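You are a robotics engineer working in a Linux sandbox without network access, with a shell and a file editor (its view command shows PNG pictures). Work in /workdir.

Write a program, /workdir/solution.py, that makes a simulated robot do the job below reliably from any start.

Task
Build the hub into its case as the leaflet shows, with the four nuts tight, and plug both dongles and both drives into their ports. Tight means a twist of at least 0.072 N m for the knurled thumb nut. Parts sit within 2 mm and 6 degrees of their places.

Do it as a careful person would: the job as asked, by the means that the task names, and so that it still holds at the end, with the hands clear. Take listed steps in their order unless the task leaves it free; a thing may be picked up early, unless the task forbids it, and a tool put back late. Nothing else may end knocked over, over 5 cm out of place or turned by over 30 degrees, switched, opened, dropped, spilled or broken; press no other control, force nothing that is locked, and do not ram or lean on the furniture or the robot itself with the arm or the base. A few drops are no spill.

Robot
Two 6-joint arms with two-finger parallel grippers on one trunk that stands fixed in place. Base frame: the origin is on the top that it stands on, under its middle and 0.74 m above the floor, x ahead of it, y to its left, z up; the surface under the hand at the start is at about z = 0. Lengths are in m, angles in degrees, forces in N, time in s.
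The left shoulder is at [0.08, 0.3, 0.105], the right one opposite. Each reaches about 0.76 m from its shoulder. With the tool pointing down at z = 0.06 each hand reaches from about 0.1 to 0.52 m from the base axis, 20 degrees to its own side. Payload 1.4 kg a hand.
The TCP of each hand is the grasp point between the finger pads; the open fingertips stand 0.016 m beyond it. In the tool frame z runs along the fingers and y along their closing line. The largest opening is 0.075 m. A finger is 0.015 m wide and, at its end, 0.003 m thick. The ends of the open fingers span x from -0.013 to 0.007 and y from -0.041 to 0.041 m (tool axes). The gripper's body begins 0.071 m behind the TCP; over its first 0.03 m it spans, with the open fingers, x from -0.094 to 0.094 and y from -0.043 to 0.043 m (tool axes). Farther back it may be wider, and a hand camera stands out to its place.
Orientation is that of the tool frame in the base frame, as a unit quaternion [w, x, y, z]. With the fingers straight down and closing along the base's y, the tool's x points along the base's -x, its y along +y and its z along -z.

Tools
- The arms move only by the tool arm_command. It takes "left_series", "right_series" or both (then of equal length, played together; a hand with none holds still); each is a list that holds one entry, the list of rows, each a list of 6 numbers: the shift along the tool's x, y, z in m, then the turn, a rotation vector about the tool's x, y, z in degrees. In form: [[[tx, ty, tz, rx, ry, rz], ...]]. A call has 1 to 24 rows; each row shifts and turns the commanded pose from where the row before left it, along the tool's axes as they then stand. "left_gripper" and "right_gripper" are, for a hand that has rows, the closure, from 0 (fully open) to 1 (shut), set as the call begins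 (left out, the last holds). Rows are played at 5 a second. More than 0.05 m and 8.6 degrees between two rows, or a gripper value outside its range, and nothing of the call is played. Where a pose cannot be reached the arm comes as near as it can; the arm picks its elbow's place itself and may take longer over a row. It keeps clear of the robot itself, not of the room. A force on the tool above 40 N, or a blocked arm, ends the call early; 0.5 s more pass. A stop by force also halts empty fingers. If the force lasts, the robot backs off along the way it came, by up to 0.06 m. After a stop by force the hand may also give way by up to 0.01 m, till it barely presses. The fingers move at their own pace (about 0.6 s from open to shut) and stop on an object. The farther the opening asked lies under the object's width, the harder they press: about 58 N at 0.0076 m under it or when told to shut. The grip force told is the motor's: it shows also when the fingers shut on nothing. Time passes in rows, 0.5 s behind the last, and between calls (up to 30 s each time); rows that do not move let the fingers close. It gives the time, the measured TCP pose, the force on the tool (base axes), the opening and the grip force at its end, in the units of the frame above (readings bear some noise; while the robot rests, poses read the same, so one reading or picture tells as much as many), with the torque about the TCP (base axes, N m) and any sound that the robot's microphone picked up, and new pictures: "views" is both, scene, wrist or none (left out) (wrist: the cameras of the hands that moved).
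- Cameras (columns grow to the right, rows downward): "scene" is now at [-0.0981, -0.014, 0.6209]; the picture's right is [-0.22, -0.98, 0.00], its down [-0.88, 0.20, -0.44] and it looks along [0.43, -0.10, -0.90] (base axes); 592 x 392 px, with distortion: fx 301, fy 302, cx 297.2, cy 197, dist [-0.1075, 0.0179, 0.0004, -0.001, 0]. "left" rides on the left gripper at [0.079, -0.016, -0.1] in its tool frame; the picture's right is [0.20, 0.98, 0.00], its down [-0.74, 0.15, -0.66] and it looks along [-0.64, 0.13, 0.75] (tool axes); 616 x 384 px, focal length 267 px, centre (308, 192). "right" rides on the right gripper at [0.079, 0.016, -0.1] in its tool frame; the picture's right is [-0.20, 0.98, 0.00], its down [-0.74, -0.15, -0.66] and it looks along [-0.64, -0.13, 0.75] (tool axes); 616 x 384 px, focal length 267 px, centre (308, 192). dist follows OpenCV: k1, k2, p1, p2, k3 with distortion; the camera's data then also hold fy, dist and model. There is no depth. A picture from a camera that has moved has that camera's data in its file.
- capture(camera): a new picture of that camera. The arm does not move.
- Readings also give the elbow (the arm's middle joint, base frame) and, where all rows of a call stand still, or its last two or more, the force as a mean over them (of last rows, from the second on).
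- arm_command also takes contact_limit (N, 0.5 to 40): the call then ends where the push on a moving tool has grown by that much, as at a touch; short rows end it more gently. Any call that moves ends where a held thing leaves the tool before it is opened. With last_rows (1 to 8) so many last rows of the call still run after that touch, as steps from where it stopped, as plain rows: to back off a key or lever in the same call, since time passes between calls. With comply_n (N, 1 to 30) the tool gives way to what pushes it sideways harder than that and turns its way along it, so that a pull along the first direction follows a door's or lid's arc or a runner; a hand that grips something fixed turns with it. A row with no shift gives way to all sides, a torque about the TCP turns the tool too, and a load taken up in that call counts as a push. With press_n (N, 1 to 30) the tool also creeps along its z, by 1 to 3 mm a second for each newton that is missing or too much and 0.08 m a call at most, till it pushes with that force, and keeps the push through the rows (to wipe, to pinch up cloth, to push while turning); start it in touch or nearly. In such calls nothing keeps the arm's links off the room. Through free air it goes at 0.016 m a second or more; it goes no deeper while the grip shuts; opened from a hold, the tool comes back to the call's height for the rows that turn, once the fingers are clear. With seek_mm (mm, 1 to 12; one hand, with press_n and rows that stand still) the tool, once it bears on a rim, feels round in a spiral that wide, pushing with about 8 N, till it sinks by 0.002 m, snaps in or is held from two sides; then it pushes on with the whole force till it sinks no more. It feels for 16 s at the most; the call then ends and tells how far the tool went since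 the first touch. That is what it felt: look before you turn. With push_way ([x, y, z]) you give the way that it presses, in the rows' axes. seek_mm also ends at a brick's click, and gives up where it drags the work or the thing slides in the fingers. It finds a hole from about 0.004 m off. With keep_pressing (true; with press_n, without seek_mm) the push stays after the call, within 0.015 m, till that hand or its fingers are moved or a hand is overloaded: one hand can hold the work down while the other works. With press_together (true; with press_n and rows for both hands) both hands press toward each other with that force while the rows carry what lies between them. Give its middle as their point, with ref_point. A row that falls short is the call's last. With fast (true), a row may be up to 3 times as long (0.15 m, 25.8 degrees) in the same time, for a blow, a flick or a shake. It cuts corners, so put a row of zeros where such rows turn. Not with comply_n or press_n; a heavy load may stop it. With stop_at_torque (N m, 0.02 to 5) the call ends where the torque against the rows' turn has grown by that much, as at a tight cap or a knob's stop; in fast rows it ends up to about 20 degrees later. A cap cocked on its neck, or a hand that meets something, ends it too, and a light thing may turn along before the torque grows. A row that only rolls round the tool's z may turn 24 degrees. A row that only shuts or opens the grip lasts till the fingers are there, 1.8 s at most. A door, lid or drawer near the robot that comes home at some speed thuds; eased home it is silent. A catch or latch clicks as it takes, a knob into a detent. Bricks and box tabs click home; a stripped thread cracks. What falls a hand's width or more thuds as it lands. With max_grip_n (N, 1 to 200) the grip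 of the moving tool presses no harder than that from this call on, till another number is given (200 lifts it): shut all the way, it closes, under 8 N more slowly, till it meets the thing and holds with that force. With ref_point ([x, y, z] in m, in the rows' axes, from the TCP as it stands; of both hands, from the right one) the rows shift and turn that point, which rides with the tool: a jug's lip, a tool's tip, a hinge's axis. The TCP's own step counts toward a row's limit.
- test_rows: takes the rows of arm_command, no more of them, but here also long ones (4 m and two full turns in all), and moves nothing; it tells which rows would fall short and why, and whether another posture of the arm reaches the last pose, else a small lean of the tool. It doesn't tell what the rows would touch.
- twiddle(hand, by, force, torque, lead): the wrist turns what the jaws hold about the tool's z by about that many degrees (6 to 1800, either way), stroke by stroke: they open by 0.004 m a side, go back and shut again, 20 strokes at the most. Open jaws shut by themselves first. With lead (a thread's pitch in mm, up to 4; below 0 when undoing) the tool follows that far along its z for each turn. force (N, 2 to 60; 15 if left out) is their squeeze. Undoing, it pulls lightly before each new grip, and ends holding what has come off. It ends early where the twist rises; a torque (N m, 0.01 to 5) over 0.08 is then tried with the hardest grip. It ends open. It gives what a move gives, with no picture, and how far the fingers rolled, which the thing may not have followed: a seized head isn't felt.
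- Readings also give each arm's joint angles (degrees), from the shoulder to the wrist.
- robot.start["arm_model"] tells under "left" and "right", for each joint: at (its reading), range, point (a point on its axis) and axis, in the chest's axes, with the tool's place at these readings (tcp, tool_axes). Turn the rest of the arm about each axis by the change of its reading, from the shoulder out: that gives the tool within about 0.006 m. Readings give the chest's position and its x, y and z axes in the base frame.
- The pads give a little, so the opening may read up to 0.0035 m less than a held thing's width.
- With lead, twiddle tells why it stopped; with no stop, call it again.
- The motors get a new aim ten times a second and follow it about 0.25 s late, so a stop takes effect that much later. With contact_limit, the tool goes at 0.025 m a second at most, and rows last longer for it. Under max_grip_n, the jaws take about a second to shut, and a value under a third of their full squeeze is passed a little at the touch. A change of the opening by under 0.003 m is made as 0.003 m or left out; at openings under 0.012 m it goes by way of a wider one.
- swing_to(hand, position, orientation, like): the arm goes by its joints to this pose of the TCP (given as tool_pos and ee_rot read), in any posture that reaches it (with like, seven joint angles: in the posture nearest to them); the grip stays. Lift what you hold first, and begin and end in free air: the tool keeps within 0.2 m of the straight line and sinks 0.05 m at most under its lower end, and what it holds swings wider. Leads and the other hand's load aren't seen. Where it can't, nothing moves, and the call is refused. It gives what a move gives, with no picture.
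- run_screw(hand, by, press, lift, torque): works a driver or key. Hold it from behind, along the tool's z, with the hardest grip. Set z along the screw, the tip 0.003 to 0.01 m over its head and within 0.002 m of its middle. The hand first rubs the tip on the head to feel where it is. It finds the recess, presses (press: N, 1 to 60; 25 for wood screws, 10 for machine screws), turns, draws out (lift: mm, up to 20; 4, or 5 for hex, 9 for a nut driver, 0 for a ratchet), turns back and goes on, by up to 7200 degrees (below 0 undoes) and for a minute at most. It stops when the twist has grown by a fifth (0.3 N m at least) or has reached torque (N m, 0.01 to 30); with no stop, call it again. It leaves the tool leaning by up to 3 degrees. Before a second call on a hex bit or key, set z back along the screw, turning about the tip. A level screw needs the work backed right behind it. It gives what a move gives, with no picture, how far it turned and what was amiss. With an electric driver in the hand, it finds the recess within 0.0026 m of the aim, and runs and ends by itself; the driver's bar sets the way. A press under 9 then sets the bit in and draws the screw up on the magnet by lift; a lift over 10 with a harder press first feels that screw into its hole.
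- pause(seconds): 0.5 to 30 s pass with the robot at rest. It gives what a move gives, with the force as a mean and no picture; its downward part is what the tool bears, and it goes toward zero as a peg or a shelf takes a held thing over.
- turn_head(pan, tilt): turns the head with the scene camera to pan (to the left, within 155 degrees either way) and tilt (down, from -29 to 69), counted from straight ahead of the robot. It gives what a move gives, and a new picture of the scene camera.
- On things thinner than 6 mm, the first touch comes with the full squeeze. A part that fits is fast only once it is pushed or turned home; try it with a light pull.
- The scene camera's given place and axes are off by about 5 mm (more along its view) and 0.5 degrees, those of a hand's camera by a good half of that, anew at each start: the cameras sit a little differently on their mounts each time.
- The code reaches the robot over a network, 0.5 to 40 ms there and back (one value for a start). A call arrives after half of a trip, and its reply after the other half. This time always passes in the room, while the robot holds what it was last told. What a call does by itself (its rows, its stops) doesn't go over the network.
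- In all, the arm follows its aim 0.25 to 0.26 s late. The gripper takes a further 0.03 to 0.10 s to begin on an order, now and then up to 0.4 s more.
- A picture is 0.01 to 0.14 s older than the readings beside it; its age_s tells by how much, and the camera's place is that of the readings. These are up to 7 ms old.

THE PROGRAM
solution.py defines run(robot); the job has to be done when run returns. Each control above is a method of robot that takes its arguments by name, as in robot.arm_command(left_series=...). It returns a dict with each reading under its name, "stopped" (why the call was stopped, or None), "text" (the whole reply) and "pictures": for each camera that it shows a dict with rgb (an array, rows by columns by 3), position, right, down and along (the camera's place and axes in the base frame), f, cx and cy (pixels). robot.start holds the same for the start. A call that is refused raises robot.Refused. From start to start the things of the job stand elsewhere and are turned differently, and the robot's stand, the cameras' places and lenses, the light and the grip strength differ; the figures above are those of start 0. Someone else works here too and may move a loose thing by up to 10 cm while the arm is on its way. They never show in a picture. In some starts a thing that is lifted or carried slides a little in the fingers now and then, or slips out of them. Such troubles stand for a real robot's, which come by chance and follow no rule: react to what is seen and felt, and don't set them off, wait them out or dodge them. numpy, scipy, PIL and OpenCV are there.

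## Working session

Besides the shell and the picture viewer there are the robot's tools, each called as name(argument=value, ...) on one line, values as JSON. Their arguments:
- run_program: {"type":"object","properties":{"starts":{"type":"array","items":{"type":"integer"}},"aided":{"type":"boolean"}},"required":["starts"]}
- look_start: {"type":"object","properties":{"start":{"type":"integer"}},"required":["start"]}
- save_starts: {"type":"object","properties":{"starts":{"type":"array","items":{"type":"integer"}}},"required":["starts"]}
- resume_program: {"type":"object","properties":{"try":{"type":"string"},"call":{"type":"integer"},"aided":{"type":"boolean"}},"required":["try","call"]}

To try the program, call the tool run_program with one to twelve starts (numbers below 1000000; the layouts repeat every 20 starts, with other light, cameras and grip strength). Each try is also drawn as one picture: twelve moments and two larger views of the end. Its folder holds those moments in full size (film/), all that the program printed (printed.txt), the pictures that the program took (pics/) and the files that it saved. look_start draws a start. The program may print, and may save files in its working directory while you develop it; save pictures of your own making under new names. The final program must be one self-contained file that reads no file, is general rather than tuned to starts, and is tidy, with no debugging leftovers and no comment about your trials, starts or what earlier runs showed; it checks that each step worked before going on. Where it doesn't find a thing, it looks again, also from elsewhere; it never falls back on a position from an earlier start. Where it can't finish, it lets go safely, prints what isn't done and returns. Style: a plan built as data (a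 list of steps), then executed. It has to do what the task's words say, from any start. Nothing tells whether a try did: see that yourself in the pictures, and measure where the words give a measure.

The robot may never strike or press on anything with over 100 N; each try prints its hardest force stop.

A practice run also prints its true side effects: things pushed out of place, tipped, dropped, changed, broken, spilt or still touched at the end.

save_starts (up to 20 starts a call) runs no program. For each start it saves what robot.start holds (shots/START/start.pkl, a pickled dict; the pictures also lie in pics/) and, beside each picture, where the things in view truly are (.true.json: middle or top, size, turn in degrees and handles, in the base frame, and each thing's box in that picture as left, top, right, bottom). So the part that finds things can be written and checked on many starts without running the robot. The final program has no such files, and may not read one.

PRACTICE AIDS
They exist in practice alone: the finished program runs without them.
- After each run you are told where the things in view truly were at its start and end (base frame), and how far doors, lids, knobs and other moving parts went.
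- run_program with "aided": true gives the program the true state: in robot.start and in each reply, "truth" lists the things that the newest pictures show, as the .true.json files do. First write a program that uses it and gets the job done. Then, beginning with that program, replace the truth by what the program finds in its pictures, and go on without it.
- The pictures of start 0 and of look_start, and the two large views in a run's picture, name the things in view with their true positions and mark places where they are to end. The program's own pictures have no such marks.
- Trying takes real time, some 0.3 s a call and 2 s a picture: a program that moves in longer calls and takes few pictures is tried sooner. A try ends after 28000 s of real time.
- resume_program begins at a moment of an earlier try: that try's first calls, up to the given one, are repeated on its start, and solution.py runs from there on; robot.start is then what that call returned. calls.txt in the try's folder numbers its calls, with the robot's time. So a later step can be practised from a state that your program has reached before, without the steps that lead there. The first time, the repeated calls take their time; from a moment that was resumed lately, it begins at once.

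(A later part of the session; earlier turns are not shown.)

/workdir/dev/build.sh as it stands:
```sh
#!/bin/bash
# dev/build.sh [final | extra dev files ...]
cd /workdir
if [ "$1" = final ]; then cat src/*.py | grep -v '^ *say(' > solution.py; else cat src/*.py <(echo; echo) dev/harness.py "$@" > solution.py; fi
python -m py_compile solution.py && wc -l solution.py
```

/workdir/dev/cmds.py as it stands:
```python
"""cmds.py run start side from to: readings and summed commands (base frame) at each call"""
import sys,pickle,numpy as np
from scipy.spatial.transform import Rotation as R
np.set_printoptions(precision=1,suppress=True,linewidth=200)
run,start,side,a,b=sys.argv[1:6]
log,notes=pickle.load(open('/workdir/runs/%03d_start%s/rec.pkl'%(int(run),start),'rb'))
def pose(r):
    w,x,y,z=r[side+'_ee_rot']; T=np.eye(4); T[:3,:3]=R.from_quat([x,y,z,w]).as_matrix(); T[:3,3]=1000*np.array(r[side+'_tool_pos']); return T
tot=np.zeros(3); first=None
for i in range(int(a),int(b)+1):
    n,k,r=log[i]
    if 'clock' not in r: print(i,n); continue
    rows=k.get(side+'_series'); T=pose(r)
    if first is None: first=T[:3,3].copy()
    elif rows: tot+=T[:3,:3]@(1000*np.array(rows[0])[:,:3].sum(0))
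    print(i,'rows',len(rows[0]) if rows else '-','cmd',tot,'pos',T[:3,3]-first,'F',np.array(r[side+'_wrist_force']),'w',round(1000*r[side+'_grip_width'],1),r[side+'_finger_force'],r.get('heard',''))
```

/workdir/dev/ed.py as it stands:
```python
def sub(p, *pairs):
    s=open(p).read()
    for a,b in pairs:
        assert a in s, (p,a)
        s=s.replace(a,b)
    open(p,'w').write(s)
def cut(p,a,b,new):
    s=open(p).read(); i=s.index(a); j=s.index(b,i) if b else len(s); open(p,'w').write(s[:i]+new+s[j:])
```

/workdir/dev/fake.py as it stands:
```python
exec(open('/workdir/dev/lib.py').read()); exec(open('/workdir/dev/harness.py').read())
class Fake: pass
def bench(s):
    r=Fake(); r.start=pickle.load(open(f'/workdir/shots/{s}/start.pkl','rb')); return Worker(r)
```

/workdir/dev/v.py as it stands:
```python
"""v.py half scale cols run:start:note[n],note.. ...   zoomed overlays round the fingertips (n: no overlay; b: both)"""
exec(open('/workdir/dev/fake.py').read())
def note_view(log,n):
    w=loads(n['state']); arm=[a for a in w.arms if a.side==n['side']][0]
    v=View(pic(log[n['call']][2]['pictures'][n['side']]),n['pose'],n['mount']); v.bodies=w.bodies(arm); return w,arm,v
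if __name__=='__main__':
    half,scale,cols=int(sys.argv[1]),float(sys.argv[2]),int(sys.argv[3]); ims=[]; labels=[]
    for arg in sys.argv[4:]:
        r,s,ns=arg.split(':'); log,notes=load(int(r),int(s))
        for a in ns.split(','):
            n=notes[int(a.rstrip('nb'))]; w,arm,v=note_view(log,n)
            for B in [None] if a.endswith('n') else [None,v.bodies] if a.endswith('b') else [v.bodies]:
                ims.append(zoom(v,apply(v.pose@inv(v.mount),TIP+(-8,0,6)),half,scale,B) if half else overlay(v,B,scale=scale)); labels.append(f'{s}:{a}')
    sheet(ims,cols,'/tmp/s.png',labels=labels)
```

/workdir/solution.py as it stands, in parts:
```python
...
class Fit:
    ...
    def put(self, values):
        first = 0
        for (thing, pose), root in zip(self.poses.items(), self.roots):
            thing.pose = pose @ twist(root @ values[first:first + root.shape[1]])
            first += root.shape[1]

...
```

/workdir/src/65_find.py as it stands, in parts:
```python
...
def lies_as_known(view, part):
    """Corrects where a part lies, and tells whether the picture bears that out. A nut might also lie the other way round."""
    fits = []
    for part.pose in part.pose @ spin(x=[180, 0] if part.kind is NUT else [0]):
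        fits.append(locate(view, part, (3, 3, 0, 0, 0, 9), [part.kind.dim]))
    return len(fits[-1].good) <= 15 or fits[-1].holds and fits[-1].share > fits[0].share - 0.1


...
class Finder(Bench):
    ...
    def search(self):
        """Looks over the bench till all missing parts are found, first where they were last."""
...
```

```bash
cd /workdir && OMP_NUM_THREADS=1 python dev/v.py 60 3 4 46:215:5b,7b,9b,11b; python dev/cmds.py 46 215 right 14 30 | cut -c1-200; grep ' look ' runs/046_start215/log.txt | head -9 | cut -c1-170
```

```text
14 rows 15 cmd [0. 0. 0.] pos [0. 0. 0.] F [0.3 0.3 2.1] w 16.0 0.0 
15 capture
16 rows 10 cmd [ 0.6  0.3 -5. ] pos [ 0.3  0.2 -7.2] F [-1.2 -0.3  0.4] w 16.0 0.1 
17 rows 9 cmd [-1.1 -0.1 -6.5] pos [-0.6 -0.6 -8.6] F [0.4 1.  0.2] w 16.0 0.0 
18 rows 12 cmd [ -2.1   0.8 -22.1] pos [ -0.6   1.3 -18.6] F [ 0.9 -0.1  3.8] w 16.0 0.0 
19 rows 9 cmd [ -4.2   0.8 -26.7] pos [ -0.9   1.7 -18.8] F [ 1.3 -0.7  8.8] w 16.0 0.0 
20 rows 9 cmd [ -5.1  -0.2 -31. ] pos [ -1.1   1.7 -19.1] F [ 0.4 -1.3 11.9] w 15.6 0.1 
21 rows 7 cmd [ -1.7   2.2 -16.9] pos [ -0.8   1.5 -18.4] F [ 0.3  0.3 -0.1] w 16.0 0.0 
22 rows 5 cmd [-1.2  1.9  3.9] pos [-1.3  1.2  0.3] F [ 0.3 -0.6 -1.8] w 16.0 0.2 
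23 rows 5 cmd [-2.5  1.1 -1.8] pos [-1.9  2.1 -2.3] F [-0.9  1.8  1.5] w 16.0 0.1 
24 capture
25 rows 10 cmd [ 1. -4. -7.] pos [ 1.  -3.3 -9. ] F [-0.8  0.1 -0.6] w 16.0 0.0 
26 rows 9 cmd [ 1.3 -5.8 -7.2] pos [ 0.4 -5.8 -9.4] F [-0.9  0.7  0.7] w 16.0 0.0 
27 rows 12 cmd [  2.2  -4.9 -22.2] pos [  1.8  -3.5 -16.9] F [-0.4  0.9  6.6] w 16.0 0.0 
28 rows 10 cmd [  1.3  -5.6 -28. ] pos [  1.8  -3.7 -17.6] F [-1.4 -0.6 11.7] w 16.0 0.1 
29 rows 10 cmd [  0.9  -6.5 -33.5] pos [  2.   -3.8 -17.7] F [-2.3 -0.6 16.9] w 15.6 0.0 
30 rows 9 cmd [  2.7  -3.9 -15.3] pos [  1.7  -3.6 -16.6] F [0.5 0.9 1. ] w 16.0 0.0 
[377]     look right note 0 placed share 0.86 n 537 [-0.11 -0.03 -0.35  0.08 -0.01 -0.06] [ 0.16 -0.08  0.    0.    0.   -0.52]
[379]     look right note 1 placed share 0.8 n 174 [ 0.15 -0.03  0.13 -0.09 -0.06  0.06] [0. 0. 0. 0. 0. 0.]
[382]     look right note 2 placed share 0.65 n 545 [-0.04  0.07  0.39 -0.05 -0.09 -0.13] [-0.19  0.28  0.    0.    0.   -0.14]
[384]     look right note 3 placed share 0.84 n 417 [ 0.58 -0.21  0.1   0.12  0.    0.07] [0. 0. 0. 0. 0. 0.]
[388]     look right note 4 placed share 0.73 n 42 [ 0.25  0.24  0.3  -0.07  0.1   0.05] [0. 0. 0. 0. 0. 0.]
[397]     look right note 6 placed share 0.66 n 44 [ 0.35  0.28 -0.02 -0.03  0.1   0.07] [0. 0. 0. 0. 0. 0.]
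[410]     look left note 8 placed share 0.95 n 253 [ 0.05  0.35 -0.31  0.01  0.02  0.04] [0. 0. 0. 0. 0. 0.]
[418]     look left note 10 placed share 0.91 n 268 [ 0.08 -0.11 -0.24  0.07 -0.04 -0.05] [0. 0. 0. 0. 0. 0.]
[421]     look left note 12 placed share 0.76 n 830 [-0.57  0.28  0.63 -0.1   0.01  0.06] [ 0.09 -0.12  0.    0.    0.   -0.02]
```

View /tmp/s.png

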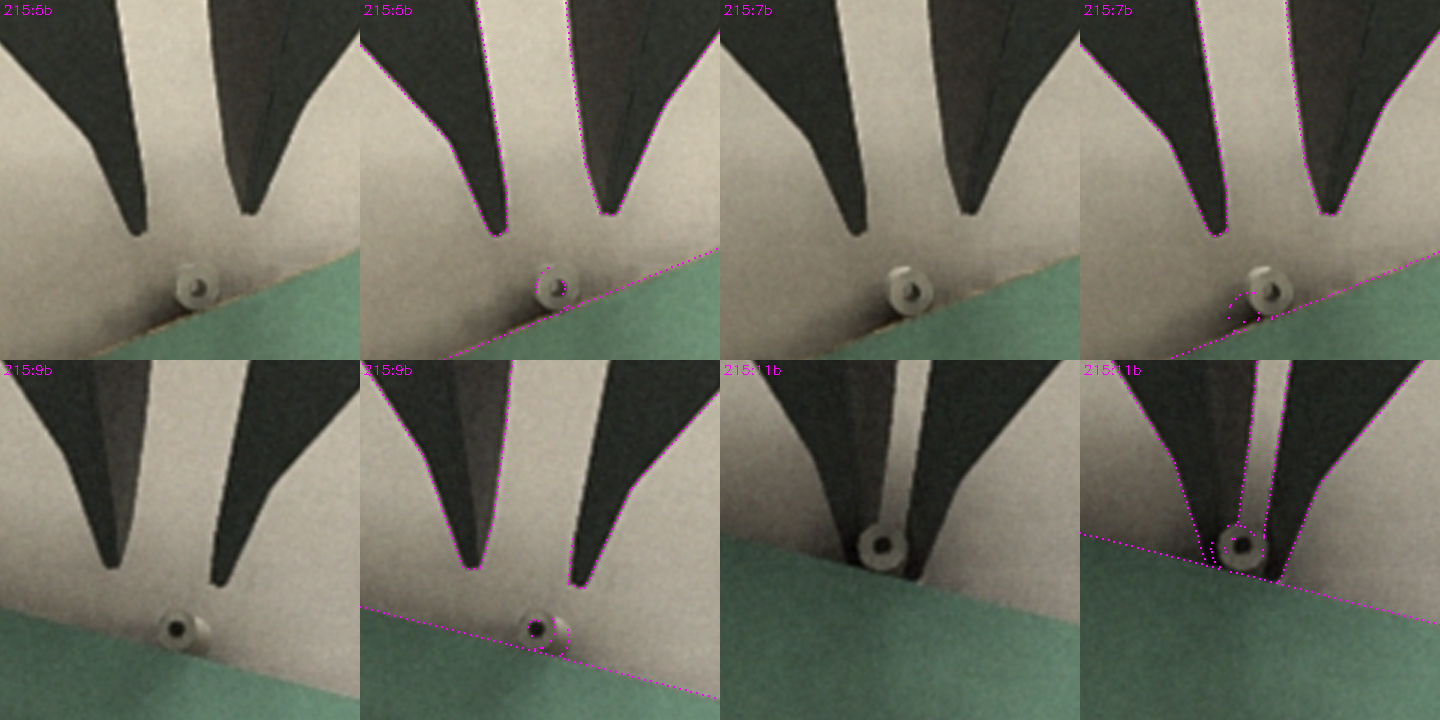

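```bash
cd /workdir && python - <<'E'
import glob,re
import numpy as np
for f in sorted(glob.glob('runs/04[0-5]_start*/log.txt')):
    L=open(f).read().split('\n')
    for i,l in enumerate(L):
        if '  pick ' in l:
            locs=[]; out=''
            for m in L[i+1:i+14]:
                if '  pick ' in m: break
                if 'locate' in m and not out: locs.append(m)
                if ('sits' in m or 'TROUBLE' in m) and not out: out=m
            if not locs: continue
            m=re.search(r'share ([\d.]+) n (\d+) (\[.*?\]) \[(.*?)\]',locs[-1])
            if int(m.group(2))<=18:
                print(f[5:17],l.split('lean')[0][6:].strip()[:60],'share',m.group(1),'n',m.group(2),'moved',np.round(np.linalg.norm(np.array(m.group(4).split(),float)[:3]),1),'|',out.split(']',1)[1].strip()[:50] if out else '')
E
```

```text
041_start61/ pick long spacer left [-167.15  -99.21    6.05] share 0.67 n 6 moved 0.7 | 
041_start62/ pick short spacer right [-108.27 -144.19   13.95] share 0.8 n 12 moved 0.3 | 
041_start62/ pick long spacer right [-174.13  135.21    6.05] share 0.67 n 6 moved 0.5 | 
041_start63/ pick long spacer right [-190.14  -57.22    6.05] share 0.73 n 8 moved 0.4 | 
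041_start63/ pick long spacer right [-189.56 -174.99    6.05] share 0.73 n 8 moved 0.6 | 
041_start63/ pick nut left [-125.53   49.73   16.2 ] share 0.69 n 10 moved 0.6 | 
041_start63/ pick nut left [93.19 25.2  16.2 ] share 0.68 n 16 moved 0.9 | 
041_start64/ pick long spacer right [-188.99 -121.43    6.05] share 0.67 n 6 moved 0.5 | 
041_start65/ pick long spacer right [-187.21 -170.98    6.05] share 0.67 n 6 moved 0.6 | 
041_start66/ pick long spacer left [-172.77  159.95    6.05] share 0.7 n 7 moved 0.8 | 
041_start66/ pick long spacer left [-213.83  -38.54    6.05] share 0.73 n 8 moved 1.2 | 
041_start68/ pick long spacer left [-188.1  -112.69    6.05] share 0.7 n 7 moved 0.7 | 
041_start69/ pick long spacer right [-198.95   71.94    6.05] share 0.67 n 6 moved 1.1 | 
041_start71/ pick long spacer right [-156.96  148.25    3.75] share 0.4 n 12 moved 0.4 | 
041_start72/ pick long spacer right [-206.54 -162.08    6.05] share 0.67 n 6 moved 0.8 | 
041_start72/ pick long spacer left [-181.17 -113.03    6.05] share 0.67 n 6 moved 0.8 | 
042_start200 pick nut left [14.26 45.96 14.75] share 0.0 n 0 moved 0.0 | 
042_start201 pick short spacer right [-100.02 -139.93   13.95] share 0.85 n 17 moved 0.2 | 
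042_start201 pick long spacer left [-210.89  -86.57    6.05] share 0.62 n 5 moved 1.0 | 
042_start202 pick long spacer right [-174.41  134.95    6.05] share 0.67 n 6 moved 0.5 | 
042_start203 pick long spacer right [-190.92  -57.15    6.05] share 0.7 n 7 moved 0.6 | 
042_start204 pick long spacer left [-187.25  175.91    6.05] share 0.7 n 7 moved 1.0 | 
042_start204 pick long spacer right [-189.35 -122.23    6.05] share 0.67 n 6 moved 0.2 | 
042_start205 pick long spacer right [-187.94 -171.05    6.05] share 0.67 n 6 moved 0.7 | 
042_start206 pick long spacer left [-211.06   49.09    6.05] share 0.62 n 5 moved 0.6 | 
042_start206 pick long spacer left [-172.94  160.1     6.05] share 0.7 n 7 moved 0.7 | 
042_start206 pick long spacer left [-214.05  -38.59    6.05] share 0.73 n 8 moved 1.0 | 
042_start207 pick nut right [35.15  8.3  14.75] share 0.0 n 0 moved 0.0 | 
042_start207 pick nut left [ 8.26 43.57 14.75] share 0.0 n 0 moved 0.0 | 
042_start208 pick long spacer left [-188.87 -112.95    6.05] share 0.67 n 6 moved 0.7 | 
042_start209 pick long spacer right [-199.03   71.77    6.05] share 0.62 n 5 moved 0.8 | 
042_start211 pick long spacer right [-157.11  148.33    3.75] share 0.47 n 12 moved 0.1 | 
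045_start212 pick long spacer right [-206.52 -161.68    6.05] share 0.7 n 7 moved 0.5 | sits [ 0.79 -0.   -0.51] miss [ 0.53  0.09 -0.2 ] 
045_start215 pick long spacer right [-193.45  -40.48    6.05] share 0.7 n 7 moved 0.6 | sits [ 0.48  0.03 -0.56] miss [-0.06 -0.6  -0.21] 
045_start216 pick long spacer right [-183.76 -104.68    6.05] share 0.73 n 8 moved 0.9 | sits [ 0.02  0.03 -0.53] miss [-0.5   0.47  0.21] 
045_start219 pick long spacer left [-197.42   86.85    6.05] share 0.7 n 7 moved 0.6 | sits [ 0.25 -0.03 -0.39] miss [-0.11 -0.08  0.03] 
045_start220 pick nut left [14.22 45.93 14.75] share 0.0 n 0 moved 0.0 | sits [0.07 0.   0.03] miss [-0.25 -0.59  0.59] rea
045_start222 pick long spacer right [-174.41  134.99    6.05] share 0.67 n 6 moved 1.5 | sits [-0.59  0.01  0.24] miss [ 0.73 -0.59 -0.16] 
045_start222 pick long spacer right [-154.38 -162.84    6.05] share 0.86 n 18 moved 0.5 | sits [ 0.32  0.04 -0.09] miss [-0.89 -1.97 -0.26] 
045_start223 pick long spacer right [-189.35  -57.01    6.05] share 0.67 n 6 moved 0.9 | sits [-0.98 -0.02 -0.09] miss [-0.71 -0.05 -0.25] 
```

```bash
cd /workdir && python - <<'E'
exec(open('/workdir/dev/ed.py').read())
sub('src/65_find.py',("""    return len(fits[-1].good) <= 15 or fits[-1].holds and fits[-1].share > fits[0].share - 0.1
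""","""    fit = fits[-1]
    if len(fit.good) <= 15:     # so little of it shows that only a small correction is believed
        fit.put(fit.values * (np.linalg.norm(fit.values[:2]) < 0.8))
        return True
    return fit.holds and fit.share > fits[0].share - 0.1
"""))
E
dev/build.sh final; cat src/10_solids.py; sed -n 1,120p src/40_arm.py; python - <<'E'
import ast,re,collections
s=open('/workdir/solution.py').read(); t=ast.parse(s)
names=collections.Counter(re.findall(r'[A-Za-z_]\w*',re.sub(r'#.*','',s)))
defs=[n.name for n in ast.walk(t) if isinstance(n,(ast.FunctionDef,ast.ClassDef))]+[x.id for n in ast.walk(t) if isinstance(n,ast.Name) and isinstance(n.ctx,ast.Store) for x in [n]]+[n.attr for n in ast.walk(t) if isinstance(n,ast.Attribute) and isinstance(n.ctx,ast.Store)]
print('once:',sorted({d for d in defs if names[d]<2}))
print('max line',max(map(len,s.split('\n'))), 'say' in names, [l for l in s.split('\n') if 'open(' in l or 'truth' in l or 'print(' in l])
E
```

```text
1823 solution.py
# ---------------------------------------------------------------- shapes


class Solid:
    """A convex piece of one colour. A piece that is not `sharp` only hides others and takes up room."""

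    def __init__(self, points, colour, top=None, bottom=None, sharp=True):
        points = np.asarray(points, float)
        hull = ConvexHull(points)
        planes, face = np.unique(np.round(hull.equations, 6) + 0.0, axis=0, return_inverse=True)
        self.points, self.planes, self.sharp = points[hull.vertices], planes, sharp
        self.colours = np.tile(np.array(colour, float), (len(planes), 1))
        for way, paint in ((1, top), (-1, bottom)):
            if paint is not None:
                self.colours[way * planes[:, 2] > 0.99] = paint
        edges = np.array([(*np.delete(hull.simplices[i], k), face[i], face[j])
                          for i, beside in enumerate(hull.neighbors) for k, j in enumerate(beside) if face[i] < face[j]])
        self.ends, self.sides = points[edges[:, :2]], edges[:, 2:]
        self.painted = np.any(self.colours[self.sides[:, 0]] != self.colours[self.sides[:, 1]], axis=1)

    def cast(self, origin, rays):
        """Depth at which each ray enters (inf for a miss), and the colour there."""
        height = self.planes[:, :3] @ origin + self.planes[:, 3]
        slope = rays @ self.planes[:, :3].T
        slope[slope == 0] = 1e-12
        depth = -height / slope
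        enter = np.where(slope < 0, depth, -np.inf)
        face, near = enter.argmax(1), enter.max(1)
        far = np.where(slope > 0, depth, np.inf).min(1)
        return np.where((near < far) & (near > 0), near, np.inf), self.colours[face]

    def moved(self, pose):
        other = copy.copy(self)
        other.points, other.ends, other.planes = apply(pose, self.points), apply(pose, self.ends), self.planes @ inv(pose)
        return other

    def dotted(self, spacing):
        """Points along all edges."""
        points = np.vstack([np.linspace(a, b, int(np.linalg.norm(b - a) / spacing) + 2) for a, b in self.ends])
        return points[np.unique(np.round(points / spacing * 2), axis=0, return_index=True)[1]]


def prism(outline, low, high, colour, **style):
    return Solid([(x, y, z) for x, y in outline for z in (low, high)], colour, **style)


def box(xs, ys, zs, colour, **style):
    return Solid(list(itertools.product(xs, ys, zs)), colour, **style)


def soft_box(xs, ys, zs, radius, colour):
    """A box whose edges are rounded off."""
    corners, middle = np.array(list(itertools.product(xs, ys, zs)), float), np.mean([xs, ys, zs], 1)
    return Solid([corner + np.sign(middle - corner) * 0.62 * radius * inset for corner in corners for inset in 1 - np.eye(3)], colour)


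def ring(radius, x=0.0, y=0.0, count=24):
    angles = np.arange(count) * 2 * np.pi / count
    return np.c_[x + radius * np.cos(angles), y + radius * np.sin(angles)]


def rounded(half, radius):
    return np.vstack([ring(radius, x, y, 16) for x, y in itertools.product((radius - half, half - radius), repeat=2)])


class Body:
    """Solids that move together, with their pose in the world or, if `held`, in the tool frame."""

    def __init__(self, solids, pose=np.eye(4), held=False):
        self.solids, self.pose, self.held = solids, pose, held


# ---------------------------------------------------------------- the arms

FINGER = np.array([[5.51, -0.05, 14.74], [5.84, 2.75, 15.34], [-5.05, 0, 14.92], [-4, 2, 13.5], [7.37, 0.04, 0.27],
                   [6.07, 7.63, -12.47], [-27.69, 0.68, -9.97], [-23.23, 1.76, -9.16], [-17.54, 0, 1.23],
                   [7.09, 2.94, -48.03], [6.24, 23.02, -49.59], [-62.79, 2.95, -49.22], [-62, 10, -50]])
TIP = np.array([0, 0, 15.2])        # the point between the fingertips
OPEN = 75.0
LEEWAY = 1.5                        # kept from the joints' limits
FINGERS = {s: [Solid(FINGER[:9] * (1, s, 1), BLACK), Solid(FINGER[[4, 5, 6, 7, 9, 10, 11, 12]] * (1, s, 1), BLACK),
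               box((-60, 9), (-12 * s, 28 * s), (-80, -46), BLACK, sharp=False)] for s in SIGNS}
FINGER_POINTS = np.vstack([FINGERS[1][0].dotted(2), FINGERS[1][1].dotted(5)])
PALM_POINTS = np.vstack([triple(*grid(np.linspace(-94, 94, 20), np.linspace(-43, 43, 10), -71)),
                         triple(*grid((-94, 104), np.linspace(-43, 43, 6), (-85, -100, -125))),
                         [(x, y, z) for x, y in ring(60, count=12) for z in (-130, -165, -200)]])
BULGES = np.array([(-30, 0, -80, 147), (60, 0, -100, 109), (-60, 0, 20, 147)])     # points on the hand, and the room they need


def fingers(width):
    return [Body(FINGERS[s], shift(y=s * width / 2), held=True) for s in SIGNS]


def hand_points(width):
    """Points on the hand in the tool frame, to check where it has room."""
    finger = FINGER_POINTS + (0, width / 2, 0)
    return np.vstack([finger, finger * (1, -1, 1), PALM_POINTS])


def attitude(yaw, tilt):
    """The tool's turn with level jaws: its camera looks along `yaw`, and its fingers lean that way by `tilt`."""
    return spin(z=yaw) @ spin(y=180 - np.asarray(tilt))


class Chain:
    """An arm's six joints as the robot describes them, in its base frame."""

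    def __init__(self, start, side):
        model, chest = start['arm_model'][side], np.array(start['chest position'])
        self.real = np.flatnonzero(np.any(model['axis'], axis=1))
        self.at, self.range, points, axes = (np.array(model[key], float)[self.real] for key in ('at', 'range', 'point', 'axis'))
        self.points, self.axes = 1000 * (points + chest), unit(axes)
        self.tool = frame(Rotation.from_matrix(np.transpose(model['tool_axes'])).as_matrix(), 1000 * (model['tcp'] + chest))
        self.wrist = self.points[5] + self.axes[5] * ((self.points[4] - self.points[5]) @ self.axes[5])
        self.screws = np.zeros((6, 4, 4))
        self.screws[:, :3, :3] = np.cross(np.eye(3), self.axes[:, None])
        self.screws[:, :3, 3] = np.cross(self.points, self.axes)

    def joint(self, index, change):
        change, screw = np.radians(change)[..., None, None], self.screws[index]
        return np.eye(4) + np.sin(change) * screw + (1 - np.cos(change)) * (screw @ screw)

    def links(self, joints):
        return list(itertools.accumulate((self.joint(k, joints[..., k] - self.at[k]) for k in range(6)), np.matmul))

    def pose(self, joints):
        return self.links(joints)[5] @ self.tool

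    def solve(self, poses):
        """The joint angles for tool poses, elbow up. Beyond its reach the elbow's angle runs out of range."""
        (foot, shoulder, elbow, cuff), (upright, across, _, _, side, roll) = self.points[:4], self.axes
        moved = poses @ inv(self.tool)
        swing = angle_about(upright, self.wrist - foot, apply(moved, self.wrist) - foot)
        moved = self.joint(0, -swing) @ moved
        pointing = moved[..., :3, :3] @ roll
        way = np.sign(across @ np.cross(side, roll))
        wave = way * np.degrees(np.arcsin(np.clip(pointing @ across, -1, 1)) - np.arcsin(roll @ across))
        waved = self.joint(4, wave)[..., :3, :3]
        pitch = angle_about(across, waved @ roll, pointing)
        pitched = self.joint(3, pitch)[..., :3, :3]
        rolled = angle_about(roll, side, np.swapaxes(pitched @ waved, -1, -2) @ moved[..., :3, :3] @ side)
        span = apply(moved, self.wrist) - pitched @ (self.wrist - cuff) - shoulder
        upper, fore = elbow - shoulder, cuff - elbow
        cosine = ((span ** 2).sum(-1) - upper @ upper - fore @ fore) / (2 * np.sqrt((upper @ upper) * (fore @ fore)))
        bend = np.degrees(np.arccos(np.clip(cosine, -1, 1))) - angle_about(across, upper, fore)
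        lift = angle_about(across, upper + self.joint(2, bend)[..., :3, :3] @ fore, span)
        return self.at + np.stack([swing, lift, bend - 100 * np.maximum(cosine - 1, 0), pitch - lift - bend, wave, rolled], -1)

    def torques(self, joints, force):
        """The torques (N m) on the joints from the arm's own weight, and from a force on the fingertips."""
        links = self.links(joints)
        points = np.array([apply(link, point) for link, point in zip(links, self.points)])
        axes = np.array([link[:3, :3] @ axis for link, axis in zip(links, self.axes)])
        centres = np.vstack([(points[:4] + points[1:5]) / 2, points[5], apply(links[5] @ self.tool, (10, 0, -95))])
        carried = np.triu(np.tile((0, 1.5, 1.0, 0.47, 0.4, 0.75), (6, 1)))
        levers = np.array([carried @ centres - carried.sum(1)[:, None] * points, apply(links[5] @ self.tool, TIP) - points])
        return (np.cross(levers, np.array([-9.81 * UP, force])[:, None]) * axes).sum(-1) / 1000


class Arm:
    """An arm whose true pose is kept from its readings and from errors that are learnt from its pictures."""

    # The errors: pose of the foot, joint offsets, sag for each N m, pose of the tool, and passing joint errors.
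    FOOT, OFFSET, SAG, TOOL, PASSING = slice(0, 6), slice(6, 12), slice(12, 18), slice(18, 24), slice(24, 30)
    USUAL = np.r_[0, 0, 0, 0, -0.8, 0, np.zeros(6), 0, 0.05, 0, 0.45, 0.6, 0, np.zeros(12)]
    SPREAD = np.r_[12, 12, 6, 0.6, 0.6, 1, 1, 1.2, 1, 3, 2.5, 4, 0, 0.05, 0.08, 0.15, 0.2, 0,
                   0.7, 0.7, 0.7, 0.2, 0.2, 0.2, 0.06, 0.03, 0.03, 0.05, 0.05, 0.05]
    PLAY = np.array([0.12, 0, 0, 0, 0.05, 0.04])
    GIVE = np.degrees(1 / np.array([80, 80, 80, 10, 10, 10]))   # of each joint's motor, for each N m
    PICTURE_NOISE = np.diag([0.15, 0.15, 0.15, 0.05, 0.05, 0.05]) ** 2

    def __init__(self, robot, side, base):
        self.robot, self.side, self.base = robot, side, base
        self.sign = 1 if side == 'left' else -1
        self.chain = Chain(robot.start, side)
        self.errors, self.doubt = self.USUAL.copy(), np.diag(self.SPREAD ** 2)
        self.joints, self.slack = self.chain.at, np.zeros(6)
        self.mate, self.load, self.parked, self.asked_width, self.heard = None, None, False, OPEN, ''
        self.take(robot.start)
        self.restart()
        self.mount = inv(self.read) @ View(robot.start['pictures'][side]).given

    def take(self, reply):
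        w, x, y, z = reply[f'{self.side}_ee_rot']
        self.read = frame(Rotation.from_quat([x, y, z, w]).as_matrix(), 1000 * np.array(reply[f'{self.side}_tool_pos']))
        self.width, self.squeeze = 1000 * reply[f'{self.side}_grip_width'], reply[f'{self.side}_finger_force']
        self.force, self.torque = (self.base[:3, :3] @ reply[f'{self.side}_wrist_{name}'] for name in ('force', 'torque'))
        joints = self.chain.solve(self.read)
        change, self.joints = joints - self.joints, joints
        self.slack = np.clip(self.slack - change, -self.PLAY, self.PLAY)
        kept = np.ones(len(self.errors))
        kept[self.PASSING] = np.exp(-np.abs(change) / 0.5)
once: ['run']
max line 143 False ["                print(f'While clearing the hands: {trouble}.')", "        print(f'Stopped: {trouble}.')", "        print('Not done:', ', '.join(f'{skill} {kind.name}' for skill, kind, _ in left))"]
```

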